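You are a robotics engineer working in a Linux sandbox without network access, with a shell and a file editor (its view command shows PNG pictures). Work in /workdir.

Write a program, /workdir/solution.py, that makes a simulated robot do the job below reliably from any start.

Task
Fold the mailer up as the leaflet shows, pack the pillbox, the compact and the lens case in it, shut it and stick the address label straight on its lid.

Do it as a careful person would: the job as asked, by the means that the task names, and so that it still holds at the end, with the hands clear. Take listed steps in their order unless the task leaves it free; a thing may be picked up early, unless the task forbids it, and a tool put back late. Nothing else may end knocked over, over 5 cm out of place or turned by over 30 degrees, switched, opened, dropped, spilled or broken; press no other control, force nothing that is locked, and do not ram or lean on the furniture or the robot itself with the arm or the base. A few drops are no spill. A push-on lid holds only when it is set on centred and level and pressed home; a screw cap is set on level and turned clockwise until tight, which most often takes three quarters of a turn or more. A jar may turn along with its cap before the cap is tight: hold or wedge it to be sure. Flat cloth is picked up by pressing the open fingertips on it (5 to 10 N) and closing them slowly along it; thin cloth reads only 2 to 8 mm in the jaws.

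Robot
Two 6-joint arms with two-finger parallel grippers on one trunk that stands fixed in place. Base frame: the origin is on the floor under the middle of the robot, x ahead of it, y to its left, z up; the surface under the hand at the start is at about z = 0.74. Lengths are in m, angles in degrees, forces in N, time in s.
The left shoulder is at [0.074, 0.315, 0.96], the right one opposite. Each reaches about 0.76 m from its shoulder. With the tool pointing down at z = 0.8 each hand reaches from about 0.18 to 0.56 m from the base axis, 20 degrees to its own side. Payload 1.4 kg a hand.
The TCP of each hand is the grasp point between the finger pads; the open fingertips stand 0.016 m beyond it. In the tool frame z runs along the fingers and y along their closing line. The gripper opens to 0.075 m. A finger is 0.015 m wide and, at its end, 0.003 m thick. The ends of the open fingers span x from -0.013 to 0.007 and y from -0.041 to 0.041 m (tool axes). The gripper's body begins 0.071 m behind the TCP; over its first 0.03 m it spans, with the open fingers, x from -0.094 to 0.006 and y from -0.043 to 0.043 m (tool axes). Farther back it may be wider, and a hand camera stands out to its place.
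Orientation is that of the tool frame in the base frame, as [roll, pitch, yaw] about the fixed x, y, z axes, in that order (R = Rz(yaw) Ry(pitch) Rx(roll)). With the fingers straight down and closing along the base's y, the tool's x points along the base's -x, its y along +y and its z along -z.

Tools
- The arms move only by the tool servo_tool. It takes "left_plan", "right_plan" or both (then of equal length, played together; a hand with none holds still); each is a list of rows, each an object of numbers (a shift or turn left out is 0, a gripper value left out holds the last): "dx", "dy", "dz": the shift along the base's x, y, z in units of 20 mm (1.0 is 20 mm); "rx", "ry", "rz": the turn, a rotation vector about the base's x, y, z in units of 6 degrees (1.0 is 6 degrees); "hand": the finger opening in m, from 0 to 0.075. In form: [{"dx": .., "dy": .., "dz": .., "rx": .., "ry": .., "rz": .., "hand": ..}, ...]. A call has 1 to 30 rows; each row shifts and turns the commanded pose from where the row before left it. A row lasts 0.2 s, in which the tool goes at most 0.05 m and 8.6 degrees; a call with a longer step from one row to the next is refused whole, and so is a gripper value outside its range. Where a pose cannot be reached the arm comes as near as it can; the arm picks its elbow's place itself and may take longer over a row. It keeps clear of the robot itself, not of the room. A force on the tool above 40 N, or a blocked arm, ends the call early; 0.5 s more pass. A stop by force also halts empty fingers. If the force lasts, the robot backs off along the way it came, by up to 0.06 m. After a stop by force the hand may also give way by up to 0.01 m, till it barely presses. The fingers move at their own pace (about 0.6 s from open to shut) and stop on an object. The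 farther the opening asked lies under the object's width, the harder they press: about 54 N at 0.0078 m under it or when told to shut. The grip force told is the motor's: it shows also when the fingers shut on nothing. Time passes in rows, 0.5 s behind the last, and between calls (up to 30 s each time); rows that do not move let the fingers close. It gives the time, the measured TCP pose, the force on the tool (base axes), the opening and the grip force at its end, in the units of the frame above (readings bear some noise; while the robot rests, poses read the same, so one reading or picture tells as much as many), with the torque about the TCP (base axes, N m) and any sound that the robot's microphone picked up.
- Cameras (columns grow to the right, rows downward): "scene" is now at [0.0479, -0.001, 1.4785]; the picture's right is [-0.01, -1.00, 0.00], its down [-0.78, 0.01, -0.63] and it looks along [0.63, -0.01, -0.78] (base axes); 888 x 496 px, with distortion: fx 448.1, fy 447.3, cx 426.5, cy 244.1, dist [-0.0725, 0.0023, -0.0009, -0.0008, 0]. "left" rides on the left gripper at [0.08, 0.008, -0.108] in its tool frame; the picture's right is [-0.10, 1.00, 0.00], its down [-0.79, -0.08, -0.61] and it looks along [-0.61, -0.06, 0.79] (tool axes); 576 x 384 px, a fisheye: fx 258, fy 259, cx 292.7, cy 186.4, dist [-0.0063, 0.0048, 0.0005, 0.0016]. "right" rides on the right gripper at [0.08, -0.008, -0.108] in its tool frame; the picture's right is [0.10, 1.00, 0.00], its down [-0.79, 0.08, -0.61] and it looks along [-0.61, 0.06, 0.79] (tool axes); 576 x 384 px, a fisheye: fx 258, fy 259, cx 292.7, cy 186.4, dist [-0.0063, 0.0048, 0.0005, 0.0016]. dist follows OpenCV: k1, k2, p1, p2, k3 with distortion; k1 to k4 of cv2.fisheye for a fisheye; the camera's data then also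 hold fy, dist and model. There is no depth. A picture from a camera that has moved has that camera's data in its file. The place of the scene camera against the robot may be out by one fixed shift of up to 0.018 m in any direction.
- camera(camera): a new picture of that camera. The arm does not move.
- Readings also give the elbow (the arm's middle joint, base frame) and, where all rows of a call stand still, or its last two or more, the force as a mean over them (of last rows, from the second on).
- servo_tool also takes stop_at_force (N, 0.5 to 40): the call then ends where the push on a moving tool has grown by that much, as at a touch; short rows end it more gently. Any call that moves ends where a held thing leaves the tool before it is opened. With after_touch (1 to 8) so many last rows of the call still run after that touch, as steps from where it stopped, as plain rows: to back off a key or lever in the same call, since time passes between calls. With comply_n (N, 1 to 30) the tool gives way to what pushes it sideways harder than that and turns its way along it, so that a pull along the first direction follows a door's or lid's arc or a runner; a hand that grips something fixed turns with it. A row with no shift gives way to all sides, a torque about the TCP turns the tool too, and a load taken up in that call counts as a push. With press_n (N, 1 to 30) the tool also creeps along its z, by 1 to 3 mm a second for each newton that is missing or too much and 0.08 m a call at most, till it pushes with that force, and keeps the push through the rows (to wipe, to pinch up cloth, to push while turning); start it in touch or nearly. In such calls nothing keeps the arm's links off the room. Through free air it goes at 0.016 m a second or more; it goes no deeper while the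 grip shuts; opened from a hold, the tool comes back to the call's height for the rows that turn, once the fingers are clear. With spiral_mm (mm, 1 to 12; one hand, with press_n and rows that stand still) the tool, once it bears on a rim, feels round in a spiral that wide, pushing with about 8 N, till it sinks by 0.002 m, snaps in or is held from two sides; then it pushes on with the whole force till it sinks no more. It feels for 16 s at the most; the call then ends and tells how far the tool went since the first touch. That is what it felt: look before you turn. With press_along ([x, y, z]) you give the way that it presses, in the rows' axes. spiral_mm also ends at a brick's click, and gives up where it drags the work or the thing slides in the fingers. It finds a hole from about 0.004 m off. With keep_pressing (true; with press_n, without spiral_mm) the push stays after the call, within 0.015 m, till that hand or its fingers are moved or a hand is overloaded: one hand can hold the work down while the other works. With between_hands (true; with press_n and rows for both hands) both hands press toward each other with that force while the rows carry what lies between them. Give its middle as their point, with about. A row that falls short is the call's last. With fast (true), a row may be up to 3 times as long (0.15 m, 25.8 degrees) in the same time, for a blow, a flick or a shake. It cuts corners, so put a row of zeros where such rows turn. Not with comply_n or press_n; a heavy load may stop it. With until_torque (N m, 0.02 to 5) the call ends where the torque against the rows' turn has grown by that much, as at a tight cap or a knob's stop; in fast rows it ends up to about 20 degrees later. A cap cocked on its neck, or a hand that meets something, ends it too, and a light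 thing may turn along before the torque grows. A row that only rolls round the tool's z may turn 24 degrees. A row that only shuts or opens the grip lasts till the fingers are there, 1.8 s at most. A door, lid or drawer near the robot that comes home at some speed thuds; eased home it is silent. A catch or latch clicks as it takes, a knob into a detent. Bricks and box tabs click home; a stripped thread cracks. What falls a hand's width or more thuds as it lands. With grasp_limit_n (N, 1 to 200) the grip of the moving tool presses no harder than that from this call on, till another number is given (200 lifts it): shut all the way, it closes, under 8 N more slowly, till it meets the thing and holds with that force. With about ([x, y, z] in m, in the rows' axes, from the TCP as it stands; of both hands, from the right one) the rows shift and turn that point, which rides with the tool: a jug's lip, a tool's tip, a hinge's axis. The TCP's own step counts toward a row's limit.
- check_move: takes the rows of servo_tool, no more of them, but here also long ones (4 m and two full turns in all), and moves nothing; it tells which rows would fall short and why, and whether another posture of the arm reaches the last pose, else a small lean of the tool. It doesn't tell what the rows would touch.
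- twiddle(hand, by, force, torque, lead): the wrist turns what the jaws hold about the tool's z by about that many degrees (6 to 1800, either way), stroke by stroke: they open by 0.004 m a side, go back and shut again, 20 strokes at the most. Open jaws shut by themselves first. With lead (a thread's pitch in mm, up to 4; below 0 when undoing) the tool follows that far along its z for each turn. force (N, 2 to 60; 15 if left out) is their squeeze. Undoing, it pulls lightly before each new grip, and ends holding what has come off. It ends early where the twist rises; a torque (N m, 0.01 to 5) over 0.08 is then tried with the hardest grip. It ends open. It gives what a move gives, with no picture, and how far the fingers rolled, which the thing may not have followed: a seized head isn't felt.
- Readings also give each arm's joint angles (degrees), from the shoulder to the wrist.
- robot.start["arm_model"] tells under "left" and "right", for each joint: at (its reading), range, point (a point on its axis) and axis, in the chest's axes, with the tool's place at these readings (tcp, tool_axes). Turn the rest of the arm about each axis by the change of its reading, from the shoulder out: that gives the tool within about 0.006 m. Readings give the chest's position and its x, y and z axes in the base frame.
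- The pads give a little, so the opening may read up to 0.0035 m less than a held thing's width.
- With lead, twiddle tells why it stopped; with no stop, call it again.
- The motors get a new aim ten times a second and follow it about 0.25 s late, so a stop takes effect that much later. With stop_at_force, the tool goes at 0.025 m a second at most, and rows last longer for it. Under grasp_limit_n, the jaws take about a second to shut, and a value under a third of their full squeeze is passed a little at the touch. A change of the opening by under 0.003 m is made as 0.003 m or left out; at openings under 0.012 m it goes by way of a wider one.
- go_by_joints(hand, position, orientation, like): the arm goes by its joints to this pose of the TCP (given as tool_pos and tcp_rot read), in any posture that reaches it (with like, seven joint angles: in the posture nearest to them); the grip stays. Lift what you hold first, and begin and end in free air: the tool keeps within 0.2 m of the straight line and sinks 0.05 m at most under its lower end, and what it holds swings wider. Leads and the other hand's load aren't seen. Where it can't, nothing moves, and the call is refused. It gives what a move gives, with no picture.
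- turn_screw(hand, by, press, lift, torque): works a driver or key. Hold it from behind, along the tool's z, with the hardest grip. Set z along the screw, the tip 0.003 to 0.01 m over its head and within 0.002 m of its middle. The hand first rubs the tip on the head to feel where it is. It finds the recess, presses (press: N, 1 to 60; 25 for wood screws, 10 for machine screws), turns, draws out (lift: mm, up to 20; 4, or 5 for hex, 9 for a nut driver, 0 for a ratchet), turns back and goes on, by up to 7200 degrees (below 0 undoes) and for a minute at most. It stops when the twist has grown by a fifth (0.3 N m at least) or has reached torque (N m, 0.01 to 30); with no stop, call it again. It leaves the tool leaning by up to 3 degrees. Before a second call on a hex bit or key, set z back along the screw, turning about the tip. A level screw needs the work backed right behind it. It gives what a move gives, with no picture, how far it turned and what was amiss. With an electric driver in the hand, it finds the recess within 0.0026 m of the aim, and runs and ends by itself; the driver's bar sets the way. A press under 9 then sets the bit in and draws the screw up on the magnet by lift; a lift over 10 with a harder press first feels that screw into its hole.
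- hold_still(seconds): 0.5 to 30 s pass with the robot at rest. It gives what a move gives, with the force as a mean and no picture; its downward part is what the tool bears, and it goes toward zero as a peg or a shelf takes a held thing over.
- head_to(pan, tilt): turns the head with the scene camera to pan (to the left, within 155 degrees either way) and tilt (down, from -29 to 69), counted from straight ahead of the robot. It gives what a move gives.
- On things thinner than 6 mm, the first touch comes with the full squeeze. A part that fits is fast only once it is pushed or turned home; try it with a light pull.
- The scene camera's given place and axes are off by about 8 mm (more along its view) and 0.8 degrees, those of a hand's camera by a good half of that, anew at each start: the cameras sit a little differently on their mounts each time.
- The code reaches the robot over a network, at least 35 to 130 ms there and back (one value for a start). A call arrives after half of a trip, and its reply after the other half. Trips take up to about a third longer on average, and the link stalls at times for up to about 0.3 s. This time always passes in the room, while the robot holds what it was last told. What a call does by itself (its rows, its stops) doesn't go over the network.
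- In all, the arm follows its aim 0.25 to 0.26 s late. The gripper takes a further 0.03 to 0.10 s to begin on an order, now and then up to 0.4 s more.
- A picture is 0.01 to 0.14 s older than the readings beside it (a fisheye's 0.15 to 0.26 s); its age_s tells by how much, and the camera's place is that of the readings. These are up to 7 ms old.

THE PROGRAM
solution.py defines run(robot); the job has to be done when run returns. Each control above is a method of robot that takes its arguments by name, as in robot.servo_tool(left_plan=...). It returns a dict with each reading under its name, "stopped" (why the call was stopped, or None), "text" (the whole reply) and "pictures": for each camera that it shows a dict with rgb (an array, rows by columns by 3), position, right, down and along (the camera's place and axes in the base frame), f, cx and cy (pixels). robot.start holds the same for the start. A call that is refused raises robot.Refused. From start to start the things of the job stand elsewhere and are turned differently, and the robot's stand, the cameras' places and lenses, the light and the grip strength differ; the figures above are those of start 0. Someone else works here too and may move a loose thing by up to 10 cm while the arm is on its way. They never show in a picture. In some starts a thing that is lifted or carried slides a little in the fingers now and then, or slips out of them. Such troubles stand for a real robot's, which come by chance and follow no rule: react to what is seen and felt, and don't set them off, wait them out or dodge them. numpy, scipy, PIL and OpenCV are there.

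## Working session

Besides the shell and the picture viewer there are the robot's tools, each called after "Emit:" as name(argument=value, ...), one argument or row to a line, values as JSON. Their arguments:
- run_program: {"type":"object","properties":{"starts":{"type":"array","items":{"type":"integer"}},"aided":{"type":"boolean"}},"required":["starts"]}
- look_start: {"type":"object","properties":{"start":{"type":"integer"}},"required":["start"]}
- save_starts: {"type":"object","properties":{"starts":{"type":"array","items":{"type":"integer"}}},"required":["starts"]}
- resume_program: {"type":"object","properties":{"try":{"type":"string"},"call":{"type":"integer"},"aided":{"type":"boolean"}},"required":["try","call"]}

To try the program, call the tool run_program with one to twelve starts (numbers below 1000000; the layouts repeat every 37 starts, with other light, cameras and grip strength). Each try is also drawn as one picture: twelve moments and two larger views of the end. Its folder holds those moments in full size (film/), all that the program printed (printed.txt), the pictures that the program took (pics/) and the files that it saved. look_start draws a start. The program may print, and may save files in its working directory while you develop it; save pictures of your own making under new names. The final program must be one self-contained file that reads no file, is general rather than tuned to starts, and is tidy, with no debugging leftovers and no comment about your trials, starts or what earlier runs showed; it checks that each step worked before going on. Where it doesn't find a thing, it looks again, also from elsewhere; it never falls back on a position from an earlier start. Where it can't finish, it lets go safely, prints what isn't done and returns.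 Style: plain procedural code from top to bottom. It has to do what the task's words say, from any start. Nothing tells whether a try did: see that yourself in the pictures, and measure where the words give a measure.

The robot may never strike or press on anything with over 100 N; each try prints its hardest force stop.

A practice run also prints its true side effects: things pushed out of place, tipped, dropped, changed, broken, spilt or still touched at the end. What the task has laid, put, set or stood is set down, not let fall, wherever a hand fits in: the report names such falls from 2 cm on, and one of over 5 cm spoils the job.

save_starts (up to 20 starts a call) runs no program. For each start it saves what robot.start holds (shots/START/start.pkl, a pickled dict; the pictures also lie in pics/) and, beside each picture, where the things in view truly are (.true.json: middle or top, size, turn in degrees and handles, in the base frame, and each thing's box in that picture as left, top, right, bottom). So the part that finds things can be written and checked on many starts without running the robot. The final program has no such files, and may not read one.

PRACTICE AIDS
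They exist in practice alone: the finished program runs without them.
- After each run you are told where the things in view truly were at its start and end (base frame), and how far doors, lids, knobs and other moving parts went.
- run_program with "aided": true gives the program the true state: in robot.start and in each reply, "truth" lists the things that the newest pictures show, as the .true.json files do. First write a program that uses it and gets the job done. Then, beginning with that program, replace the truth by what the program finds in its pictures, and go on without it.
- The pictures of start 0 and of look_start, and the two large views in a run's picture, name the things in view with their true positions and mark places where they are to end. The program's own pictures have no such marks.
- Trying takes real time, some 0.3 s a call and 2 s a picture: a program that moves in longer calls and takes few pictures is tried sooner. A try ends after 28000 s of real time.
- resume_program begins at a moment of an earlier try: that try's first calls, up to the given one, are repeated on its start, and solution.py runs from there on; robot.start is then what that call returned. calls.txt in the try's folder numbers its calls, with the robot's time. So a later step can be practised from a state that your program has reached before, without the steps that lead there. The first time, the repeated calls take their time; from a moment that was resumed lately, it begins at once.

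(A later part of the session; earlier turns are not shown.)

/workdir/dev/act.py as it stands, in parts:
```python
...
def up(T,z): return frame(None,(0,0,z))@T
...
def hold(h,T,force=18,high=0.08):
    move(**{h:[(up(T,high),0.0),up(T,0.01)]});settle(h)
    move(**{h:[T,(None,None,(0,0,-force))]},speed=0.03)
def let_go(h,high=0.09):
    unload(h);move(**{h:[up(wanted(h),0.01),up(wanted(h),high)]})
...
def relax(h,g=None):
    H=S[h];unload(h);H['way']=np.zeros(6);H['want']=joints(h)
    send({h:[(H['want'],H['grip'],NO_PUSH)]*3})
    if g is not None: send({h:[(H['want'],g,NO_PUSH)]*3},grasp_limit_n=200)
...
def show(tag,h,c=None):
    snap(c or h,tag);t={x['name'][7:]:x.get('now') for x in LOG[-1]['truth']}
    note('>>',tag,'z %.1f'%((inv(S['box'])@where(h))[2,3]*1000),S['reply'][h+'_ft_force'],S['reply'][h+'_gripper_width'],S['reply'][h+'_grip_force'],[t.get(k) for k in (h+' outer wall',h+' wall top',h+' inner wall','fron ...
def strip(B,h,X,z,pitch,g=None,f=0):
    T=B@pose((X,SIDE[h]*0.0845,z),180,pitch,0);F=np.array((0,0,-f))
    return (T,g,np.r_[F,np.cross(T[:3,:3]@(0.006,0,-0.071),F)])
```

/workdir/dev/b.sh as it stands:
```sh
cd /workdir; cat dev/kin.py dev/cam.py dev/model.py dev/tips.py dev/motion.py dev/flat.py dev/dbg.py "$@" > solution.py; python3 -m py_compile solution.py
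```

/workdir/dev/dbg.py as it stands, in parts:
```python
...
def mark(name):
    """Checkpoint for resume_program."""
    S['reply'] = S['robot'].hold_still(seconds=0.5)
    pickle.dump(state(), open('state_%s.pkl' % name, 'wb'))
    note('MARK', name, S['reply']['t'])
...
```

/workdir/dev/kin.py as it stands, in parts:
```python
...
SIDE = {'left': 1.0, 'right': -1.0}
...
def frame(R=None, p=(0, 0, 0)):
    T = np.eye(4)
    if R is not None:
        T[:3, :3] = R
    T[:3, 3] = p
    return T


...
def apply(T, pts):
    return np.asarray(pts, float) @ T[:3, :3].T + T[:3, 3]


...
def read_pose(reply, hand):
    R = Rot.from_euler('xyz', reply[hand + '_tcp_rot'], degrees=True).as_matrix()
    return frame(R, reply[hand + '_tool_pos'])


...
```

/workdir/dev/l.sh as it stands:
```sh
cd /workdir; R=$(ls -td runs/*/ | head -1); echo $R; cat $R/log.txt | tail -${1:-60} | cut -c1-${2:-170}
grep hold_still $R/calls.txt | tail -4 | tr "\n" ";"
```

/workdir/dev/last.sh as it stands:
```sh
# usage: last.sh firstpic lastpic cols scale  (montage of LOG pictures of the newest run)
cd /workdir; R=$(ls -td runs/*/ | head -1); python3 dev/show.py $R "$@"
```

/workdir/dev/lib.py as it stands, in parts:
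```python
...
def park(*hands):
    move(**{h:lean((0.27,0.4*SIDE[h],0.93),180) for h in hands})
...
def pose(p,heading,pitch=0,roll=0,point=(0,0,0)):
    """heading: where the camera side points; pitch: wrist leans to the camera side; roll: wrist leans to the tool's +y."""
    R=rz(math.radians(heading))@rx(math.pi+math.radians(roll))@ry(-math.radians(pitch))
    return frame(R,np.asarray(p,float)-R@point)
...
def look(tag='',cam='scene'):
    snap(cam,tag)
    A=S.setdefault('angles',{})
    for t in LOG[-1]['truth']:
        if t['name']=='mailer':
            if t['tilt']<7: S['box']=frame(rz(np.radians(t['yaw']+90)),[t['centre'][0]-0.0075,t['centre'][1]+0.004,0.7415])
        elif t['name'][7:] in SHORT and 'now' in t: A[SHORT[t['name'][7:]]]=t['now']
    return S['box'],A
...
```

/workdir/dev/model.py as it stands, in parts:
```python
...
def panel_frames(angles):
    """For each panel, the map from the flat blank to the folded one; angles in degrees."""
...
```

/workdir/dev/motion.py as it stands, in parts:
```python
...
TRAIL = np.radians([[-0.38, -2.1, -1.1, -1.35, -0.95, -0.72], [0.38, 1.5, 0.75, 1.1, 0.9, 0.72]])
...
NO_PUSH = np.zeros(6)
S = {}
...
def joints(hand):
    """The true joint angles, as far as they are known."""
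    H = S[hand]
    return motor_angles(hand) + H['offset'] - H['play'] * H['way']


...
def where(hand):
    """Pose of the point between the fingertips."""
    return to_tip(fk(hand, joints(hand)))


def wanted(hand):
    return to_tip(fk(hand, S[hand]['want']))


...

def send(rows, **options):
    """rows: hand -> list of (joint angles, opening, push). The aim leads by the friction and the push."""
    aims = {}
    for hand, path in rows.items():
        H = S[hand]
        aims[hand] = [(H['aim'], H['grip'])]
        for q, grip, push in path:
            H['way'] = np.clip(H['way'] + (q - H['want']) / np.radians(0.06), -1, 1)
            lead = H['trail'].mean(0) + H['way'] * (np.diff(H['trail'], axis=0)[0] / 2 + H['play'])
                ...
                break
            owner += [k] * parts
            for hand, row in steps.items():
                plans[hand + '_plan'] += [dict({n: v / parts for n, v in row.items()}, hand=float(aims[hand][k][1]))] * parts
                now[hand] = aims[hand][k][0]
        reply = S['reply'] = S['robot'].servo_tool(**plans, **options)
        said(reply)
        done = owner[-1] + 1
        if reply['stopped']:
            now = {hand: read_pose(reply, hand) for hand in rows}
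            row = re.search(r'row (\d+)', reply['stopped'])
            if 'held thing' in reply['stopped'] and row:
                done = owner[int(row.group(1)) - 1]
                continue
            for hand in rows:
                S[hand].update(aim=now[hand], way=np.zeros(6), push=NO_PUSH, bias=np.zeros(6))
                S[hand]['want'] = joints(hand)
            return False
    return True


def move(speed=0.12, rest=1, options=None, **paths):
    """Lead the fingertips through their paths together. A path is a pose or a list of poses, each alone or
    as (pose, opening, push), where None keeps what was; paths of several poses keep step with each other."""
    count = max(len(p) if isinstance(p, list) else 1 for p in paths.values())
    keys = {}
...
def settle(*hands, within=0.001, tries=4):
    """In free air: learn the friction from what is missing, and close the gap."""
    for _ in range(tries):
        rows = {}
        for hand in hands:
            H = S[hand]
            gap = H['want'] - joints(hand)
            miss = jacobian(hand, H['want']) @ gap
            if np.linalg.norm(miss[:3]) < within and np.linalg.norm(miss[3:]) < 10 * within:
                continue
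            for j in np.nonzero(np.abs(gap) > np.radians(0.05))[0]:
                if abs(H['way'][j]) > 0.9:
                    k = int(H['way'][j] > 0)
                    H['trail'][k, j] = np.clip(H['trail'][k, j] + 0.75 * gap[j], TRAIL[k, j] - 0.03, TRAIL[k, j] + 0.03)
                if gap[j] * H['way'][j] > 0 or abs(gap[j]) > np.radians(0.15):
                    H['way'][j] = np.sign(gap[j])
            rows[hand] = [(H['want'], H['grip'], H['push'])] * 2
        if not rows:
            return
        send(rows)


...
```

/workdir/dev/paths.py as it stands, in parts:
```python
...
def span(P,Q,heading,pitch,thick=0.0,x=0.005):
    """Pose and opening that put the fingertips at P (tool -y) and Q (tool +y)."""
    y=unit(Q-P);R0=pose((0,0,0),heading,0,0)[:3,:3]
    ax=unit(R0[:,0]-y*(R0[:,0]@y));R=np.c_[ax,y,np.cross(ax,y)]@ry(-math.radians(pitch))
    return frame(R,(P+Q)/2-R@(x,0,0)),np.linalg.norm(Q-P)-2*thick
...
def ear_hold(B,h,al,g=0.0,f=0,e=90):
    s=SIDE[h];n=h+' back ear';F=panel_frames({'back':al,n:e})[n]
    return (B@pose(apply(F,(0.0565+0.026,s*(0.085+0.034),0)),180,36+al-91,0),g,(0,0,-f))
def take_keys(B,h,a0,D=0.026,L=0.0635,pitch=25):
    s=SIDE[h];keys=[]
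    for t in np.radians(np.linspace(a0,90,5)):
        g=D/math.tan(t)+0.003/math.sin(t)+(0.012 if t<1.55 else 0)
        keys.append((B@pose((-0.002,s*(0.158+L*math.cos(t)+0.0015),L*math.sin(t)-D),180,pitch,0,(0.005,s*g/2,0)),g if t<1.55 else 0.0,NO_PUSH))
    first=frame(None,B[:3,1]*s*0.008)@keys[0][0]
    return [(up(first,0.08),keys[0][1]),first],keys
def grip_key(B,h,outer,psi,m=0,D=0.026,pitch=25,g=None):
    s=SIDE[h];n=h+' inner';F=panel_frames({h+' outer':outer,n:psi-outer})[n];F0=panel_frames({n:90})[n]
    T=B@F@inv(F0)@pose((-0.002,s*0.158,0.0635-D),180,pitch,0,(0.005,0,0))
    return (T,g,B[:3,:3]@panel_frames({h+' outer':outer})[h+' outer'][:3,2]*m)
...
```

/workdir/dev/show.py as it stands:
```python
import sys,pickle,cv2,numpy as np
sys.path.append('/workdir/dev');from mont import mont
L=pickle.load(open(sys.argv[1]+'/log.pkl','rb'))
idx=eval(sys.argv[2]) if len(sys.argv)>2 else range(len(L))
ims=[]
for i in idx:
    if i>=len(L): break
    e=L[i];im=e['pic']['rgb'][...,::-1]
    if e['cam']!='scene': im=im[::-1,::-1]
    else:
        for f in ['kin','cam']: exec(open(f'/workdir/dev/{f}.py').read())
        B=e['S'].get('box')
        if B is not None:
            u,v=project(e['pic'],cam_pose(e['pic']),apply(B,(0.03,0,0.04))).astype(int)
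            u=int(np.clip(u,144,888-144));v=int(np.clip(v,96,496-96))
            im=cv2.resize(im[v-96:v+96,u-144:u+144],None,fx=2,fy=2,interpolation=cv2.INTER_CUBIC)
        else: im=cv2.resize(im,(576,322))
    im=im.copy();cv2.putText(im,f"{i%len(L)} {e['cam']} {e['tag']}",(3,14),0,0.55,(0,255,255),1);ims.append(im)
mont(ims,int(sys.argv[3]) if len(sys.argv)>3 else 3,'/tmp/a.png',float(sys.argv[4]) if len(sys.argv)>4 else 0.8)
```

View /tmp/a.png

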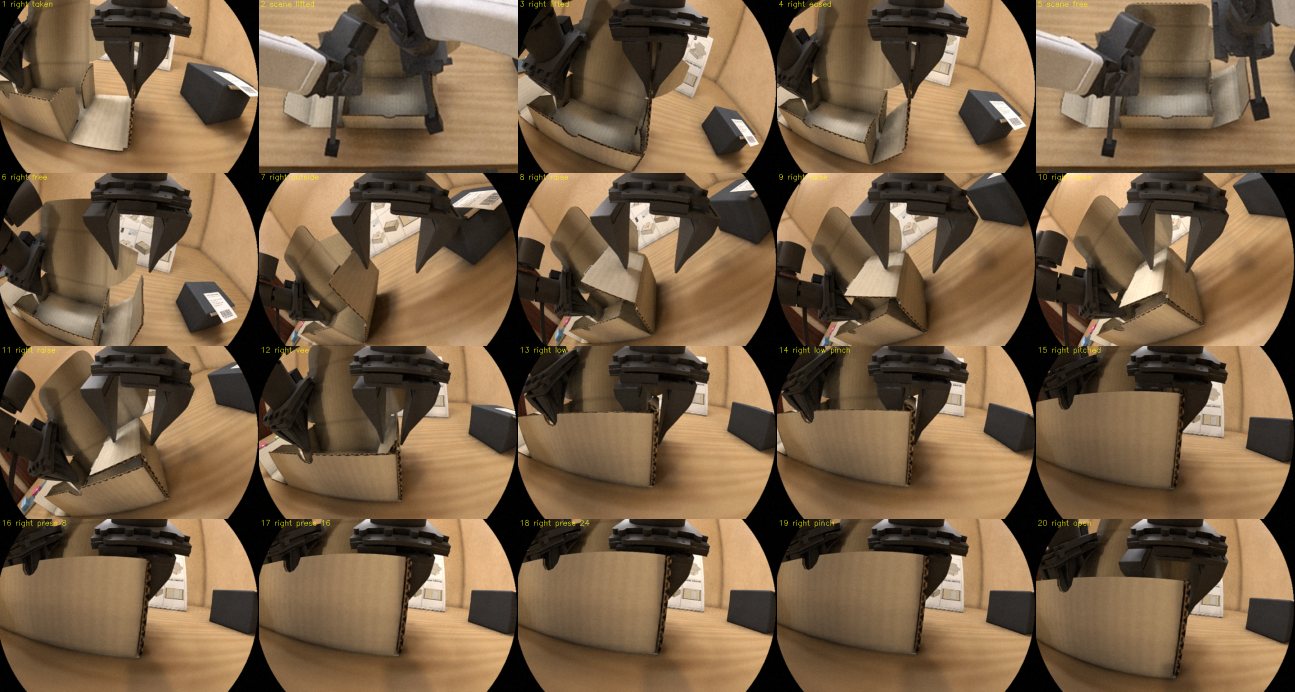

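```bash
cd /workdir; cat >> dev/paths.py <<'E'
def vee2(B,h,outer,top,inner,X,pitch,ri=0.035,ro=0.04,f=2.5,fo=2.5,gap=0.0015):
    s=SIDE[h];F=panel_frames({h+' outer':outer,h+' top':top,h+' inner':inner})
    a=apply(F[h+' inner'],(X,s*(0.158+ri),-gap));b=apply(F[h+' outer'],(X,s*(0.088+ro),-gap))
    T,g=span(*((a,b) if s>0 else (b,a)),180,pitch)
    return (B@T,g,B[:3,:3]@(F[h+' inner'][:3,2]*f+F[h+' outer'][:3,2]*fo))
def roll_keys(B,h):
    s=SIDE[h]
    def at(outer,top,inner,roll,g,f,r):
        n=h+' inner';F=panel_frames({h+' outer':outer,h+' top':top,n:inner})[n]
        return (B@pose(apply(F,(0,s*(0.158+r),-0.003)),180,30,s*roll,(0.005,-s*g/2,0)),g,B[:3,:3]@F[:3,2]*f)
    out=B@pose((0,s*0.165,0.085),180,28,s*38,(0.005,-s*0.03,0))
    return [(up(out,0.04),0.06),out],[at(66,2,50,42,0.06,2,0.035),at(74,5,68,46,0.056,2.7,0.033),vee2(B,h,88,9,78,0.003,32,0.033,0.043,fo=1.5),vee2(B,h,91,10,100,0.008,36,0.035,0.038),
        vee2(B,h,90,10,120,0.014,40,0.036,0.036),vee2(B,h,90,10,140,0.022,44,0.036,0.036),strip(B,h,0.028,0.028,46,0.015),strip(B,h,0.028,0.022,46,0.0115)]
E
cat > dev/exp35.py <<'E'
FROM='052_start0/state_pressed'
def work():
    B,A=look()
    h,o='left','right';s=SIDE[h]
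    move(**{o:strip(B,o,0.028,0.02,46,None,14)},speed=0.02,rest=2)
    move(**{h:ear_hold(B,h,90,f=0)},speed=0.03,rest=3);relax(h,0.025)
    move(**{h:up(frame(None,(-0.03,0,0))@wanted(h),0.1)});B,A=look('free');show('free',h)
    a,b=take_keys(B,h,A[h+' inner'],pitch=30)
    move(**{h:a});settle(h)
    move(**{h:b},speed=0.05,rest=3);show('taken',h)
    move(**{h:[grip_key(B,h,*k,pitch=30) for k in ((15,92,2.5),(35,96,2.5),(60,100,2),(88,105,2),(70,102,0.5),(52,95,0))]},speed=0.06,rest=2);show('eased',h)
    move(**{h:[(None,0.04)]},rest=3);move(**{h:up(wanted(h),0.045)});B,A=look('free')
    mark('lifted')
    a,b=roll_keys(B,h)
    move(**{h:a});settle(h);show('outside',h)
    move(**{h:b[:3]},speed=0.05,rest=1);show('raise',h)
    move(**{h:b[3:]},speed=0.05,rest=2);show('low',h)
    for f in (12,22):
        move(**{h:strip(B,h,0.028,0.02,46,None,f)},speed=0.02,rest=3);show('press %d'%f,h)
    move(**{k:strip(B,k,0.028,0.02,46,None,0) for k in SIDE},speed=0.02,rest=3)
    move(**{k:[(None,0.025)] for k in SIDE},rest=3)
    move(**{k:up(frame(None,(-0.04,0,0))@wanted(k),0.1) for k in SIDE});show('open',h);park('left','right');B,A=look('done')
    mark('boxed')
E
sh dev/b.sh dev/lib.py dev/act.py dev/paths.py dev/exp35.py
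```

```text
(no output)
```

Emit:
resume_program(
  try="052_start0",
  call=404,
  aided=true,
)

```text
start 0: the program ran to its end; ended at 715 s after 42 calls; force stops 0; side effects: none; picture: runs/053_start0/film.png
truly, at the start (base frame, m): mailer middle [0.463, 0.016, 0.741], turned -89.0 degrees; pillbox middle [0.403, 0.433, 0.759], turned 62.0 degrees; mailer inside top [0.467, 0.016, 0.743], turned -89.0 degrees; compact middle [0.474, 0.395, 0.758], turned 62.0 degrees; lens case middle [0.544, 0.357, 0.758], turned 62.0 degrees; address label middle [0.436, -0.342, 0.815], turned -82.0 degrees; label feeder middle [0.474, -0.336, 0.777], turned -82.0 degrees; mailer right inner wall middle [0.466, -0.173, 0.741], turned to 0.0 degrees (shut 90.0, open 0.0); mailer right wall top middle [0.465, -0.139, 0.741], turned to 0.0 degrees (shut 90.0, open 0.0); mailer right front ear middle [0.378, -0.095, 0.741], turned to -0.0 degrees (shut 90.0, open 0.0); lost property board middle [0.478, 0.392, 0.745], turned 62.0 degrees; mailer right outer wall middle [0.465, -0.104, 0.741], turned to -0.0 degrees (shut 90.0, open 0.0)
truly, at the end (base frame, m): mailer middle [0.442, 0.004, 0.741], turned -89.0 degrees; pillbox middle [0.403, 0.433, 0.759], turned 62.0 degrees; mailer inside top [0.446, 0.004, 0.743], turned -89.0 degrees; compact middle [0.474, 0.395, 0.758], turned 62.0 degrees; lens case middle [0.544, 0.357, 0.758], turned 62.0 degrees; address label middle [0.436, -0.342, 0.815], turned -81.0 degrees; label feeder middle [0.474, -0.336, 0.777], turned -81.0 degrees; lost property board middle [0.478, 0.392, 0.745], turned 62.0 degrees; mailer left inner wall middle [0.438, 0.187, 0.76], turned to 38.5 degrees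 (shut 90.0, open 0.0); mailer left wall top middle [0.439, 0.159, 0.742], turned to -1.4 degrees (shut 90.0, open 0.0); mailer left lid wing middle [0.5, 0.106, 0.86], turned to -1.4 degrees (shut 90.0, open 0.0); mailer left front ear middle [0.408, 0.089, 0.772], turned to 88.5 degrees (shut 90.0, open 0.0); mailer left outer wall middle [0.439, 0.124, 0.742], turned to 0.3 degrees (shut 90.0, open 0.0); mailer right front ear middle [0.412, -0.082, 0.772], turned to 89.5 degrees (shut 90.0, open 0.0); mailer right wall top middle [0.444, -0.081, 0.805], turned to 88.8 degrees (shut 90.0, open 0.0); mailer left back ear middle [0.472, 0.089, 0.772], turned to 91.2 degrees (shut 90.0, open 0.0)
truly, parts that move: mailer right inner wall turns from 90 (shut) to 0 (open) degrees: 0 at the start, 0 to 140.9 on the way, 90.6 at the end; mailer right wall top turns from 90 (shut) to 0 (open) degrees: 0 at the start, -2.5 to 91.6 on the way, 88.8 at the end; mailer right front ear turns from 90 (shut) to 0 (open) degrees: -0 at the start, -0 to 94.8 on the way, 89.5 at the end; mailer right outer wall turns from 90 (shut) to 0 (open) degrees: -0 at the start, -0 to 90.5 on the way, 89.6 at the end; mailer left back ear turns from 90 (shut) to 0 (open) degrees: 88.7 at the start, 86.2 to 106.9 on the way, 91.2 at the end; mailer left front ear turns from 90 (shut) to 0 (open) degrees: 94.1 at the start, 87.7 to 94.1 on the way, 88.5 at the end; mailer left outer wall turns from 90 (shut) to 0 (open) degrees: 0 at the start, -6.2 to 0.9 on the way, 0.3 at the end; mailer left wall top turns from 90 (shut) to 0 (open) degrees: 1.3 at the start, -2.7 to 1.3 on the way, -1.4 at the end
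```

```bash
cd /workdir; sh dev/l.sh 70 200 | sed 's/bias.*g / g /' | grep -v '| *$'; sh dev/last.sh "range(1,13)" 4 0.5
```

```text
runs/053_start0/
659   pic 0 scene  | riw=89 row=90 lbe=87 rbe=90 rwt=91 rfe=90 lfe=94 liw=49 ([0.424, -0.003, 0.742], 1.0, 0)
666   pic 1 scene free | bw=89 ([0.434, 0.004, 0.746], 2.0, 3)
666 >> free z 172.5 [0.6, 1.7, -4.5] 0.0253 0.1 [None, None, None, None, 89.0]
676   pic 3 left taken | liw=38 low=-2 lbe=91 ([0.434, 0.004, 0.745], 2.0, 2)
676 >> taken z 46.7 [-6.4, 5.5, 1.2] 0.0 41.5 [-1.8, -1.5, 38.1, None, None]
680   pic 4 left eased | fw=88
680 >> eased z 118.0 [8.1, -7.7, -0.8] 0.0 42.0 [None, None, None, 88.3, 89.0]
685 MARK lifted 685.0
692   pic 6 left outside |  ([0.435, 0.004, 0.744], 2.0, 2)
692 >> outside z 85.3 [-6.1, -1.1, 1.9] 0.06 0.0 [None, -1.5, 38.2, None, 89.0]
695   pic 7 left raise | lbe=107
695 >> raise z 63.5 [-5.7, 3.9, 3.4] 0.046 0.1 [-1.7, None, None, None, 89.0]
700   pic 8 left low | lbe=99 ([0.436, 0.003, 0.744], 1.0, 2)
700 >> low z 32.8 [1.0, -0.5, 4.7] 0.0112 0.1 [-1.7, None, None, None, 89.1]
702   pic 9 left press 12 | lbe=89 lfe=90 ([0.434, 0.004, 0.743], 2.0, 1)
702 >> press 12 z 13.0 [2.5, -1.1, 5.6] 0.0112 0.1 [-1.6, -1.5, 38.3, None, None]
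704   pic 10 left press 22 | lbe=86 low=0 lfe=88 ([0.433, 0.004, 0.742], 3.0, 0)
704 >> press 22 z 8.2 [4.7, -2.2, 9.9] 0.0112 0.0 [0.1, -1.4, 38.3, None, None]
709   pic 11 left open | rwt=89 ([0.442, 0.004, 0.741], 1.0, 0)
709 >> open z 142.8 [1.3, 1.7, -4.5] 0.0253 0.0 [None, None, None, None, None]
713   pic 12 scene done | lbe=91
715 MARK boxed 714.8
387 639.9 s hold_still;404 658.9 s hold_still;425 685.0 s hold_still;446 714.8 s hold_still;
```

View /tmp/a.png

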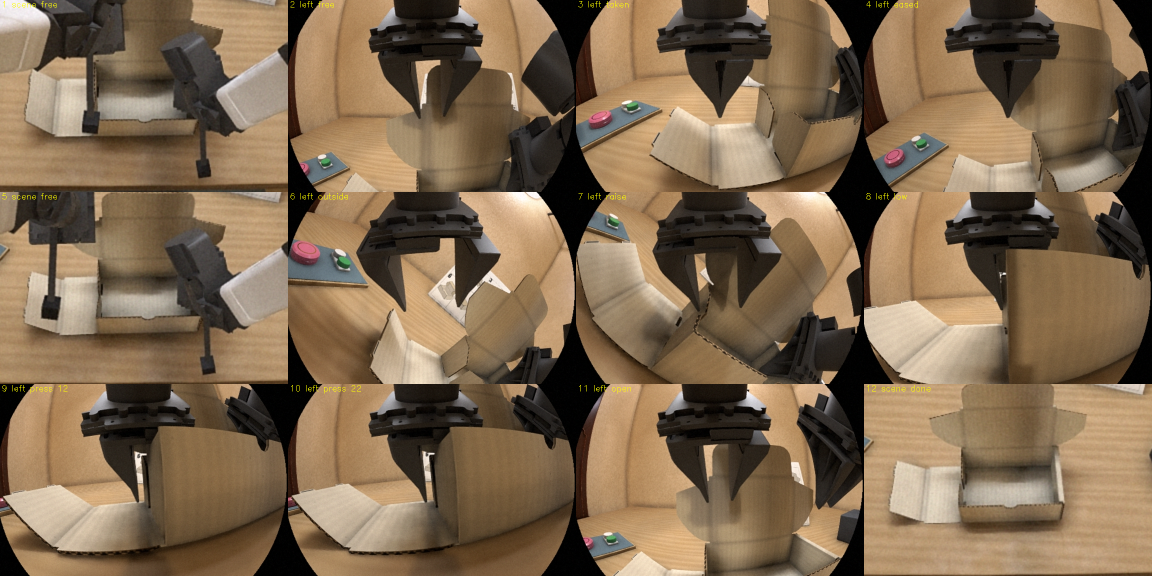

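```bash
cd /workdir; cat > dev/exp35.py <<'E'
FROM='052_start0/state_pressed'
def work():
    B,A=look()
    h,o='left','right';s=SIDE[h]
    move(**{o:[(None,0.014)]},rest=2)
    move(**{o:strip(B,o,0.028,0.025,46,0.025,0)},speed=0.02,rest=1);move(**{o:up(frame(None,(-0.03,0,0))@wanted(o),0.07)});look('off')
    hold(o,B@pose((0.0,-0.03*s,0.002),180,30,-10*s),18,0.09);look('holder')
    move(**{h:ear_hold(B,h,90,f=0)},speed=0.03,rest=3);relax(h,0.025)
    move(**{h:up(frame(None,(-0.03,0,0))@wanted(h),0.1)});B,A=look('free');show('free',h)
    mark('holder')
    a,b=take_keys(B,h,A[h+' inner'],pitch=30)
    move(**{h:a});settle(h)
    move(**{h:b},speed=0.05,rest=3);show('taken',h)
    if S['reply'][h+'_gripper_width']<0.001: return
    move(**{h:[grip_key(B,h,*k,pitch=30) for k in ((15,92,2.5),(35,96,2.5),(60,100,2),(88,105,2),(70,102,0.5),(52,95,0))]},speed=0.06,rest=2);show('eased',h)
    move(**{h:[(None,0.04)]},rest=3);move(**{h:up(wanted(h),0.045)});B,A=look('free')
    mark('lifted')
    a,b=roll_keys(B,h)
    move(**{h:a});settle(h);show('outside',h)
    move(**{h:b[:3]},speed=0.05,rest=1);show('raise',h)
    move(**{h:b[3:]},speed=0.05,rest=2);show('low',h)
    for f in (12,22):
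        move(**{h:strip(B,h,0.028,0.02,46,None,f)},speed=0.02,rest=3);show('press %d'%f,h)
    move(**{h:strip(B,h,0.028,0.025,46,0.025,0)},speed=0.02,rest=1);move(**{h:up(frame(None,(-0.03,0,0))@wanted(h),0.07)});show('open',h)
    park(h);let_go(o);park(o);B,A=look('done')
    mark('boxed')
E
sh dev/b.sh dev/lib.py dev/act.py dev/paths.py dev/exp35.py
```

```text
(no output)
```

Emit:
resume_program(
  try="052_start0",
  call=404,
  aided=true,
)

```text
start 0: the program ran to its end; ended at 685 s after 22 calls; force stops 1, the hardest at 40 N; side effects: lp box is still touched; picture: runs/054_start0/film.png
truly, at the start (base frame, m): mailer middle [0.463, 0.016, 0.741], turned -89.0 degrees; pillbox middle [0.403, 0.433, 0.759], turned 62.0 degrees; mailer inside top [0.467, 0.016, 0.743], turned -89.0 degrees; compact middle [0.474, 0.395, 0.758], turned 62.0 degrees; lens case middle [0.544, 0.357, 0.758], turned 62.0 degrees; address label middle [0.436, -0.342, 0.815], turned -82.0 degrees; label feeder middle [0.474, -0.336, 0.777], turned -82.0 degrees; mailer right inner wall middle [0.466, -0.173, 0.741], turned to 0.0 degrees (shut 90.0, open 0.0); mailer right wall top middle [0.465, -0.139, 0.741], turned to 0.0 degrees (shut 90.0, open 0.0); mailer right front ear middle [0.378, -0.095, 0.741], turned to -0.0 degrees (shut 90.0, open 0.0); lost property board middle [0.478, 0.392, 0.745], turned 62.0 degrees; mailer right outer wall middle [0.465, -0.104, 0.741], turned to -0.0 degrees (shut 90.0, open 0.0)
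truly, at the end (base frame, m): mailer middle [0.427, -0.006, 0.741], turned -88.0 degrees; pillbox middle [0.403, 0.433, 0.759], turned 62.0 degrees; mailer inside top [0.431, -0.006, 0.743], turned -88.0 degrees; compact middle [0.474, 0.395, 0.758], turned 62.0 degrees; lens case middle [0.544, 0.357, 0.758], turned 62.0 degrees; mailer front wall middle [0.37, -0.008, 0.773], turned to 88.3 degrees (shut 90.0, open 0.0); mailer right inner wall middle [0.43, -0.088, 0.773], turned to 87.8 degrees (shut 90.0, open 0.0); mailer right outer wall middle [0.43, -0.095, 0.773], turned to 89.5 degrees (shut 90.0, open 0.0); mailer left inner wall middle [0.422, 0.177, 0.76], turned to 38.1 degrees (shut 90.0, open 0.0); mailer left back ear middle [0.458, 0.079, 0.773], turned to 91.1 degrees (shut 90.0, open 0.0); mailer left wall top middle [0.423, 0.149, 0.742], turned to -1.2 degrees (shut 90.0, open 0.0); mailer left outer wall middle [0.424, 0.114, 0.742], turned to 0.1 degrees (shut 90.0, open 0.0); mailer right wall top middle [0.43, -0.091, 0.804], turned to 91.6 degrees (shut 90.0, open 0.0); mailer right back ear middle [0.462, -0.091, 0.773], turned to 89.5 degrees (shut 90.0, open 0.0); mailer left lid wing middle [0.488, 0.096, 0.86], turned to -1.4 degrees (shut 90.0, open 0.0); mailer back wall middle [0.485, -0.005, 0.773], turned to 87.7 degrees (shut 90.0, open 0.0)
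truly, parts that move: mailer right inner wall turns from 90 (shut) to 0 (open) degrees: 0 at the start, 0 to 89.4 on the way, 87.8 at the end; mailer right wall top turns from 90 (shut) to 0 (open) degrees: 0 at the start, 0 to 91.7 on the way, 91.6 at the end; mailer right front ear turns from 90 (shut) to 0 (open) degrees: -0 at the start, -0 to 90 on the way, 89.5 at the end; mailer right outer wall turns from 90 (shut) to 0 (open) degrees: -0 at the start, -0 to 90.4 on the way, 89.5 at the end; mailer left back ear turns from 90 (shut) to 0 (open) degrees: 87.3 at the start, 85.8 to 95.7 on the way, 91.1 at the end; mailer left front ear turns from 90 (shut) to 0 (open) degrees: 94 at the start, 94 to 94 on the way, 94 at the end; mailer left outer wall turns from 90 (shut) to 0 (open) degrees: 0.6 at the start, -0 to 0.6 on the way, 0.1 at the end; mailer left wall top turns from 90 (shut) to 0 (open) degrees: 1.3 at the start, -1.2 to 1.3 on the way, -1.2 at the end
```

```bash
cd /workdir; sh dev/l.sh 70 200 | sed 's/bias.*g / g /' | grep -v '| *$'; sh dev/last.sh "range(2,14)" 4 0.5
```

```text
runs/054_start0/
659   pic 0 scene  | riw=89 row=90 lbe=87 rwt=91 rfe=90 lfe=94 liw=49 bw=90 ([0.424, -0.003, 0.742], 1.0, 0)
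664   pic 1 scene off | riw=88 ([0.424, -0.005, 0.742], 2.0, 0)
667 SAID stopped in row 9 (right hand): the force on the tool passed its limit at 40 N (the readings are from after the stop); the commanded pose is now the measured one
668   pic 2 scene holder | fw=88 ([0.425, -0.006, 0.741], 3.0, 0)
675   pic 3 scene free | bw=88 lbe=91 ([0.427, -0.006, 0.741], 2.0, 0)
675 >> free z 165.9 [1.1, 1.9, -5.0] 0.025 0.1 [None, None, None, 88.3, 87.5]
676 MARK holder 676.1
685   pic 5 left taken | liw=38 rbe=90
685 >> taken z 55.2 [-5.7, 5.4, 0.5] 0.0 41.5 [0.1, -1.2, 38.1, 88.3, 87.7]
364 614.2 s hold_still;387 639.9 s hold_still;404 658.9 s hold_still;419 676.1 s hold_still;
```

View /tmp/a.png

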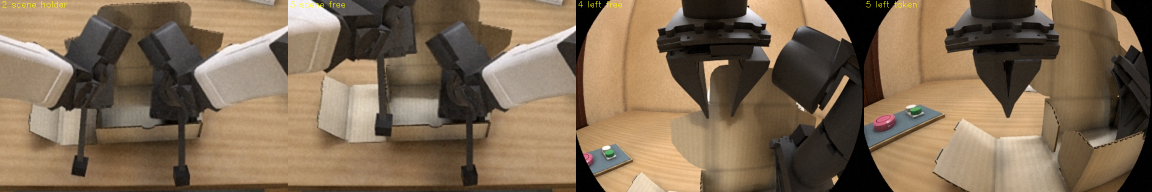

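```bash
cd /workdir; cat > dev/t22.py <<'E'
exec(open('/workdir/dev/geo.py').read())
import sys
for run in sys.argv[1:]:
  for i,L in enumerate(pickle.load(open(f'/workdir/runs/{run}/log.pkl','rb'))):
    S.clear();S.update(L['S']);S['reply']=L['r']
    out=[]
    for h in SIDE:
        out+=[h[0],'off',(where(h)[:3,3]-wanted(h)[:3,3])*1000,'Fz',L['r'][h+'_ft_force'][2],'dtrail',np.degrees(S[h]['trail']-TRAIL)[:,1:4].ravel()]
    print(run[:3],i,L['tag'][:8].ljust(8),*out)
E
python3 dev/t22.py 052_start0 054_start0 | cut -c1-210 | sed -n '1p;12,30p'
```

```text
052 0          l off [-7.9  3.5 -4. ] Fz 6.7 dtrail [-0.1 -0.3  0.   0.3  0.4 -0.3] r off [-2.  -1.7  1.7] Fz 0.5 dtrail [ 0.5  0.  -0.5 -0.2  0.1  0.3]
052 11 raise    l off [-9.4  3.6 -4.4] Fz 5.2 dtrail [-0.1 -0.3  0.   0.3  0.4 -0.3] r off [-3.2 -1.4 -0.1] Fz -2.8 dtrail [ 0.5  0.1 -0.2 -0.5 -0.   0.3]
052 12 vee      l off [-9.3  4.5 -4.4] Fz 5.5 dtrail [-0.1 -0.3  0.   0.3  0.4 -0.3] r off [ 0.1 -0.4  1.6] Fz 2.8 dtrail [ 0.5  0.1 -0.2 -0.5 -0.   0.3]
052 13 low      l off [-9.6  4.4 -4.4] Fz 5.4 dtrail [-0.1 -0.3  0.   0.3  0.4 -0.3] r off [ 1.4  4.9 -0.4] Fz -0.1 dtrail [0.5 0.9 1.3 1.2 0.8 0.4]
052 14 low pinc l off [-10.3   3.6  -4.3] Fz 7.2 dtrail [-0.1 -0.3  0.   0.3  0.4 -0.3] r off [ 1.4  0.5 -0.5] Fz -1.0 dtrail [0.5 0.9 1.3 1.2 0.8 0.4]
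052 15 pitched  l off [-8.3  4.8 -2.6] Fz -0.4 dtrail [-0.1 -0.3  0.   0.3  0.4 -0.3] r off [-2.7 -2.3 -2.2] Fz -5.5 dtrail [ 0.2  0.3 -1.2  1.   0.6 -0.4]
052 16 press 8  l off [-8.3  4.6 -2.6] Fz 0.3 dtrail [-0.1 -0.3  0.   0.3  0.4 -0.3] r off [-2.6 -2.1 -5. ] Fz 13.3 dtrail [ 0.2  0.3 -1.2  1.   0.6 -0.4]
052 17 press 16 l off [-8.2  4.6 -2.6] Fz 0.4 dtrail [-0.1 -0.3  0.   0.3  0.4 -0.3] r off [-3.5 -2.8 -7.9] Fz 19.8 dtrail [ 0.2  0.3 -1.2  1.   0.6 -0.4]
052 18 press 24 l off [-8.2  4.6 -2.6] Fz -0.3 dtrail [-0.1 -0.3  0.   0.3  0.4 -0.3] r off [ -6.6  -4.8 -12.9] Fz 25.8 dtrail [ 0.2  0.3 -1.2  1.   0.6 -0.4]
052 19 pinch    l off [-8.2  4.6 -2.6] Fz -0.4 dtrail [-0.1 -0.3  0.   0.3  0.4 -0.3] r off [ -5.5  -4.4 -12.1] Fz 26.1 dtrail [ 0.2  0.3 -1.2  1.   0.6 -0.4]
052 20 open     l off [-8.2  4.4 -2.6] Fz 0.6 dtrail [-0.1 -0.3  0.   0.3  0.4 -0.3] r off [ 2.2 -1.8  1.8] Fz -6.4 dtrail [ 0.2  0.3 -1.2  1.   0.6 -0.4]
054 0          l off [-7.9  4.4 -2.5] Fz 0.8 dtrail [-0.1 -0.3  0.   0.3  0.4 -0.3] r off [ -5.5  -4.2 -12.2] Fz 26.6 dtrail [ 0.2  0.3 -1.2  1.   0.6 -0.4]
054 1 off      l off [-8.1  3.9 -2.7] Fz -0.4 dtrail [-0.1 -0.3  0.   0.3  0.4 -0.3] r off [ 3.2 -0.1  5. ] Fz -2.6 dtrail [ 0.2  0.3 -1.2  1.   0.6 -0.4]
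054 2 holder   l off [-8.3  4.1 -2.9] Fz 0.0 dtrail [-0.1 -0.3  0.   0.3  0.4 -0.3] r off [-13.6  -5.1  -6.8] Fz 28.6 dtrail [ 0.2  0.3 -1.2  1.   0.6 -0.4]
054 3 free     l off [ 43.8 -24.5  37.4] Fz -5.0 dtrail [-0.1 -0.3  0.   0.3  0.4 -0.3] r off [-12.1  -5.5  -7.1] Fz 29.2 dtrail [ 0.2  0.3 -1.2  1.   0.6 -0.4]
054 4 free     l off [ 43.8 -24.5  37.4] Fz -5.0 dtrail [-0.1 -0.3  0.   0.3  0.4 -0.3] r off [-12.1  -5.5  -7.1] Fz 29.2 dtrail [ 0.2  0.3 -1.2  1.   0.6 -0.4]
054 5 taken    l off [ 25.8 -14.2  15.2] Fz 0.5 dtrail [-0.1 -0.3  1.7  1.7  1.6  1.7] r off [-11.9  -5.5  -7.1] Fz 27.7 dtrail [ 0.2  0.3 -1.2  1.   0.6 -0.4]
```

```bash
cd /workdir; python3 - <<'E'
s=open('dev/motion.py').read()
old=s[s.index("        if reply['stopped']:\n"):s.index("    return True\n\n\ndef move")]
new='''        if reply['stopped']:
            # A stop sets the aims of both hands back to where they are.
            for hand in SIDE:
                S[hand]['aim'] = now[hand] = read_pose(reply, hand)
            row = re.search(r'row (\\d+)', reply['stopped'])
            go_on = 'held thing' in reply['stopped'] and row
            if not go_on:
                for hand in rows:
                    S[hand].update(way=np.zeros(6), push=NO_PUSH, bias=np.zeros(6))
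                    S[hand]['want'] = joints(hand)
            for hand in SIDE:
                if hand not in rows and again:
                    send({hand: [(S[hand]['want'], S[hand]['grip'], S[hand]['push'])] * 2}, again=False)
            if not go_on:
                return False
            done = owner[int(row.group(1)) - 1]
'''
s=s.replace(old,new).replace("def send(rows, **options):","def send(rows, again=True, **options):")
s=s.replace("TRAIL[k, j] - 0.03, TRAIL[k, j] + 0.03","TRAIL[k, j] - 0.017, TRAIL[k, j] + 0.017")
open('dev/motion.py','w').write(s)
s=open('dev/exp35.py').read()
s=s.replace("    B,A=look()\n","    B,A=look()\n    S['left']['aim']=read_pose(S['reply'],'left');S['right']['trail']=TRAIL.copy();move(left=[(None,None)],rest=3)\n",1)
s=s.replace("B@pose((0.0,-0.03*s,0.002),180,30,-10*s),18,0.09","B@pose((-0.008,-0.025*s,0.002),180,23,-4*s),18,0.09")
open('dev/exp35.py','w').write(s)
s=open('dev/act.py').read()
s=s.replace("move(**{h:[(up(T,high),0.0),up(T,0.01)]});settle(h)","move(**{h:[(up(T,high),0.0),up(T,0.016)]});settle(h)")
open('dev/act.py','w').write(s)
E
sh dev/b.sh dev/lib.py dev/act.py dev/paths.py dev/exp35.py
```

```text
(no output)
```

Emit:
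resume_program(
  try="052_start0",
  call=404,
  aided=true,
)

```text
start 0: the program ran to its end; ended at 669 s after 8 calls; force stops 0; side effects: lp box left back ear is still touched; lp box lid is still touched; picture: runs/055_start0/film.png
truly, at the start (base frame, m): mailer middle [0.463, 0.016, 0.741], turned -89.0 degrees; pillbox middle [0.403, 0.433, 0.759], turned 62.0 degrees; mailer inside top [0.467, 0.016, 0.743], turned -89.0 degrees; compact middle [0.474, 0.395, 0.758], turned 62.0 degrees; lens case middle [0.544, 0.357, 0.758], turned 62.0 degrees; address label middle [0.436, -0.342, 0.815], turned -82.0 degrees; label feeder middle [0.474, -0.336, 0.777], turned -82.0 degrees; mailer right inner wall middle [0.466, -0.173, 0.741], turned to 0.0 degrees (shut 90.0, open 0.0); mailer right wall top middle [0.465, -0.139, 0.741], turned to 0.0 degrees (shut 90.0, open 0.0); mailer right front ear middle [0.378, -0.095, 0.741], turned to -0.0 degrees (shut 90.0, open 0.0); lost property board middle [0.478, 0.392, 0.745], turned 62.0 degrees; mailer right outer wall middle [0.465, -0.104, 0.741], turned to -0.0 degrees (shut 90.0, open 0.0)
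truly, at the end (base frame, m): mailer middle [0.423, -0.004, 0.741], turned -89.0 degrees; mailer inside top [0.427, -0.004, 0.743], turned -89.0 degrees; compact middle [0.474, 0.395, 0.758], turned 62.0 degrees; lens case middle [0.544, 0.357, 0.758], turned 62.0 degrees; address label middle [0.436, -0.342, 0.815], turned -81.0 degrees; mailer left back ear middle [0.453, 0.083, 0.772], turned to 86.7 degrees (shut 90.0, open 0.0); mailer left front ear middle [0.389, 0.079, 0.772], turned to 94.0 degrees (shut 90.0, open 0.0); mailer left outer wall middle [0.42, 0.116, 0.742], turned to 0.6 degrees (shut 90.0, open 0.0); mailer right inner wall middle [0.425, -0.085, 0.773], turned to 87.8 degrees (shut 90.0, open 0.0); mailer front wall middle [0.366, -0.005, 0.773], turned to 88.3 degrees (shut 90.0, open 0.0); mailer right wall top middle [0.426, -0.089, 0.804], turned to 91.6 degrees (shut 90.0, open 0.0); mailer right outer wall middle [0.426, -0.092, 0.773], turned to 89.6 degrees (shut 90.0, open 0.0); mailer back wall middle [0.48, -0.002, 0.773], turned to 90.1 degrees (shut 90.0, open 0.0); mailer left wall top middle [0.419, 0.151, 0.742], turned to 1.2 degrees (shut 90.0, open 0.0); mailer left inner wall middle [0.419, 0.174, 0.767], turned to 49.1 degrees (shut 90.0, open 0.0); mailer left lid wing middle [0.482, 0.098, 0.86], turned to -0.5 degrees (shut 90.0, open 0.0)
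truly, parts that move: mailer right inner wall turns from 90 (shut) to 0 (open) degrees: 0 at the start, 0 to 89.4 on the way, 87.8 at the end; mailer right wall top turns from 90 (shut) to 0 (open) degrees: 0 at the start, 0 to 91.7 on the way, 91.6 at the end; mailer right front ear turns from 90 (shut) to 0 (open) degrees: -0 at the start, -0 to 90 on the way, 89.5 at the end; mailer right outer wall turns from 90 (shut) to 0 (open) degrees: -0 at the start, -0 to 90.4 on the way, 89.6 at the end; mailer left back ear turns from 90 (shut) to 0 (open) degrees: 87.3 at the start, 86.7 to 87.3 on the way, 86.7 at the end; mailer left front ear turns from 90 (shut) to 0 (open) degrees: 94 at the start, 94 to 94 on the way, 94 at the end; mailer left outer wall turns from 90 (shut) to 0 (open) degrees: 0.6 at the start, 0.6 to 0.6 on the way, 0.6 at the end; mailer left wall top turns from 90 (shut) to 0 (open) degrees: 1.3 at the start, 1.2 to 1.3 on the way, 1.2 at the end
```

```bash
cd /workdir; sh dev/l.sh 70 200 | sed 's/bias.*g / g /' | grep -v '| *$'; sh dev/last.sh "range(2,14)" 4 0.5
```

```text
runs/055_start0/
659   pic 0 scene  | riw=89 row=90 lbe=87 rwt=91 rfe=90 lfe=94 liw=49 bw=90 ([0.424, -0.003, 0.742], 1.0, 0)
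665   pic 1 scene off | riw=88 ([0.423, -0.004, 0.741], 1.0, 0)
668 SAID the right forearm leant on something, up to 8 N
669 SAID right hand out of reach, approached as far as the arm can: row 1 (row 1: the arm would meet the other arm; short by 0.01 m and 2.0 degrees)
669 FAILED right hand out of reach, approached as far as the arm can: r
348 597.0 s hold_still;364 614.2 s hold_still;387 639.9 s hold_still;404 658.9 s hold_still;Traceback (most recent call last):
  File "/workdir/dev/show.py", line 19, in <module>
    mont(ims,int(sys.argv[3]) if len(sys.argv)>3 else 3,'/tmp/a.png',float(sys.argv[4]) if len(sys.argv)>4 else 0.8)
    ~~~~^^^^^^^^^^^^^^^^^^^^^^^^^^^^^^^^^^^^^^^^^^^^^^^^^^^^^^^^^^^^^^^^^^^^^^^^^^^^^^^^^^^^^^^^^^^^^^^^^^^^^^^^^^^^
  File "/workdir/dev/mont.py", line 4, in mont
    H=max(i.shape[0] for i in ims);W=max(i.shape[1] for i in ims)
ValueError: max() iterable argument is empty
```

View /tmp/a.png

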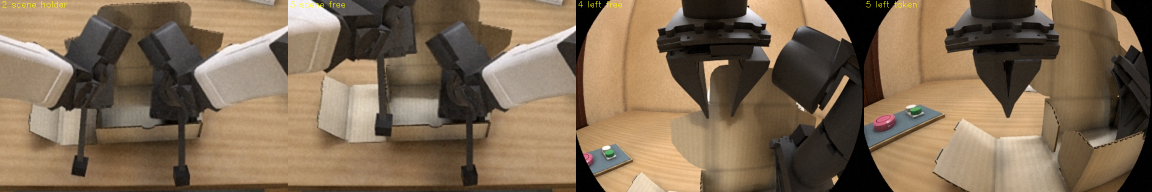

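```bash
cd /workdir; python3 - <<'E'
s=open('dev/exp35.py').read()
a=s.index("    move(**{o:[(None,0.014)]},rest=2)");b=s.index("    mark('holder')")
s=s[:a]+'''    move(**{o:[strip(B,o,0.028,0.02,46,0.0115,16)]},rest=2,speed=0.02)
    move(**{h:ear_hold(B,h,90,f=0)},speed=0.03,rest=3);move(**{h:[(None,0.025)]},rest=3)
    move(**{h:[up(frame(None,(-0.03,0,0))@wanted(h),0.08),B@pose((0,0.17*s,0.12),180,30,0)]});look('free')
    move(**{o:strip(B,o,0.028,0.025,46,0.025,0)},speed=0.02,rest=1);move(**{o:up(frame(None,(-0.03,0,0))@wanted(o),0.07)});B,A=look('off')
    hold(o,B@pose((-0.008,-0.03*s,0.002),180,23,-6*s),18,0.09);B,A=look('holder')
'''+s[b:]
open('dev/exp35.py','w').write(s)
E
sh dev/b.sh dev/lib.py dev/act.py dev/paths.py dev/exp35.py
```

```text
(no output)
```

Emit:
resume_program(
  try="052_start0",
  call=404,
  aided=true,
)

```text
start 0: the program ran to its end; ended at 736 s after 55 calls; force stops 0; side effects: none; picture: runs/056_start0/film.png
truly, at the start (base frame, m): mailer middle [0.463, 0.016, 0.741], turned -89.0 degrees; pillbox middle [0.403, 0.433, 0.759], turned 62.0 degrees; mailer inside top [0.467, 0.016, 0.743], turned -89.0 degrees; compact middle [0.474, 0.395, 0.758], turned 62.0 degrees; lens case middle [0.544, 0.357, 0.758], turned 62.0 degrees; address label middle [0.436, -0.342, 0.815], turned -82.0 degrees; label feeder middle [0.474, -0.336, 0.777], turned -82.0 degrees; mailer right inner wall middle [0.466, -0.173, 0.741], turned to 0.0 degrees (shut 90.0, open 0.0); mailer right wall top middle [0.465, -0.139, 0.741], turned to 0.0 degrees (shut 90.0, open 0.0); mailer right front ear middle [0.378, -0.095, 0.741], turned to -0.0 degrees (shut 90.0, open 0.0); lost property board middle [0.478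, 0.392, 0.745], turned 62.0 degrees; mailer right outer wall middle [0.465, -0.104, 0.741], turned to -0.0 degrees (shut 90.0, open 0.0)
truly, at the end (base frame, m): mailer middle [0.426, -0.004, 0.741], turned -90.0 degrees; pillbox middle [0.403, 0.433, 0.759], turned 62.0 degrees; mailer inside top [0.43, -0.004, 0.743], turned -90.0 degrees; compact middle [0.474, 0.395, 0.758], turned 62.0 degrees; lens case middle [0.544, 0.357, 0.758], turned 62.0 degrees; address label middle [0.436, -0.342, 0.815], turned -81.0 degrees; label feeder middle [0.474, -0.336, 0.777], turned -81.0 degrees; lost property board middle [0.478, 0.392, 0.745], turned 62.0 degrees; mailer left wall top middle [0.426, 0.123, 0.794], turned to 36.5 degrees (shut 90.0, open 0.0); mailer left inner wall middle [0.426, 0.094, 0.808], turned to 72.7 degrees (shut 90.0, open 0.0); mailer left outer wall middle [0.426, 0.104, 0.766], turned to 51.5 degrees (shut 90.0, open 0.0); mailer left lid wing middle [0.488, 0.096, 0.86], turned to -1.2 degrees (shut 90.0, open 0.0); mailer left front ear middle [0.394, 0.081, 0.772], turned to 89.3 degrees (shut 90.0, open 0.0); mailer right wall top middle [0.426, -0.089, 0.804], turned to 92.3 degrees (shut 90.0, open 0.0); mailer right lid wing middle [0.488, -0.104, 0.86], turned to -1.4 degrees (shut 90.0, open 0.0); mailer right outer wall middle [0.426, -0.093, 0.773], turned to 89.6 degrees (shut 90.0, open 0.0)
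truly, parts that move: mailer right inner wall turns from 90 (shut) to 0 (open) degrees: 0 at the start, 0 to 89.4 on the way, 87 at the end; mailer right wall top turns from 90 (shut) to 0 (open) degrees: 0 at the start, 0 to 93.4 on the way, 92.3 at the end; mailer right front ear turns from 90 (shut) to 0 (open) degrees: -0 at the start, -0 to 90 on the way, 89.5 at the end; mailer right outer wall turns from 90 (shut) to 0 (open) degrees: -0 at the start, -0 to 90.4 on the way, 89.6 at the end; mailer left back ear turns from 90 (shut) to 0 (open) degrees: 87.3 at the start, 86.8 to 90.6 on the way, 89.3 at the end; mailer left front ear turns from 90 (shut) to 0 (open) degrees: 94 at the start, 89.3 to 94 on the way, 89.3 at the end; mailer left outer wall turns from 90 (shut) to 0 (open) degrees: 0.6 at the start, 0.1 to 90.4 on the way, 51.5 at the end; mailer left wall top turns from 90 (shut) to 0 (open) degrees: 1.3 at the start, -1.6 to 69.6 on the way, 36.5 at the end
```

```bash
cd /workdir; sh dev/l.sh 70 200 | sed 's/bias.*g / g /' | grep -v '| *$'; sh dev/last.sh "range(2,14)" 4 0.5
```

```text
runs/056_start0/
659   pic 0 scene  | riw=89 row=90 lbe=87 rwt=91 rfe=90 lfe=94 liw=49 bw=90 ([0.424, -0.003, 0.742], 1.0, 0)
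668   pic 1 scene free | riw=87 rwt=93 bw=88 fw=88 ([0.423, -0.003, 0.742], 2.0, 0)
671   pic 2 scene off |  ([0.422, -0.003, 0.741], 2.0, 0)
681 MARK holder 681.4
690   pic 4 left taken | liw=82 lwt=5 low=2 rbe=90 ([0.423, -0.003, 0.741], 2.0, 0)
690 >> taken z 41.9 [-5.3, 6.2, 1.2] 0.002 54.3 [2.2, 5.3, 82.2, 88.3, 88.1]
695 SAID the right forearm leant on something, up to 10 N
695   pic 5 left eased | liw=42 lwt=-0 low=53 ([0.422, -0.003, 0.741], 2.0, 0)
695 >> eased z 94.3 [9.1, -5.4, -1.8] 0.002 54.7 [52.7, -0.5, 42.2, 88.3, 88.1]
699 MARK lifted 699.0
706   pic 7 left outside | low=37
706 >> outside z 68.5 [-7.2, 1.9, 2.7] 0.06 0.1 [37.4, -0.2, 43.0, 88.3, 88.1]
709   pic 8 left raise | lwt=7 liw=80 low=90 lbe=91 ([0.423, -0.003, 0.741], 2.0, 0)
709 >> raise z 58.6 [-5.4, 5.9, 6.1] 0.0462 0.4 [90.4, 7.0, 80.1, 88.3, None]
715 SAID stopped in row 21 (left hand): the held thing left the tool; the commanded pose is now the measured one
718   pic 9 left low | liw=123 lwt=52 lfe=90 ([0.426, -0.004, 0.741], 0.0, 0)
718 >> low z 26.8 [-5.4, 2.3, 7.4] 0.0123 3.6 [90.4, 52.0, 122.9, 88.4, 88.2]
719   pic 10 left press 12 | liw=120 lwt=57
719 >> press 12 z 16.1 [-11.8, 3.5, 23.1] 0.0118 1.2 [90.3, 56.9, 119.7, 88.4, 88.2]
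721   pic 11 left press 22 | liw=108 lwt=70
721 >> press 22 z 9.3 [-8.8, 1.0, 30.4] 0.0118 0.6 [89.8, 69.6, 108.5, 88.5, 88.2]
724   pic 12 left open | liw=73 lwt=36
724 >> open z 93.1 [3.6, -1.3, -4.0] 0.0245 0.1 [None, 36.5, 72.7, 88.5, 88.2]
735   pic 13 scene done | low=52
736 MARK boxed 736.1
404 658.9 s hold_still;422 681.4 s hold_still;435 699.0 s hold_still;459 736.1 s hold_still;
```

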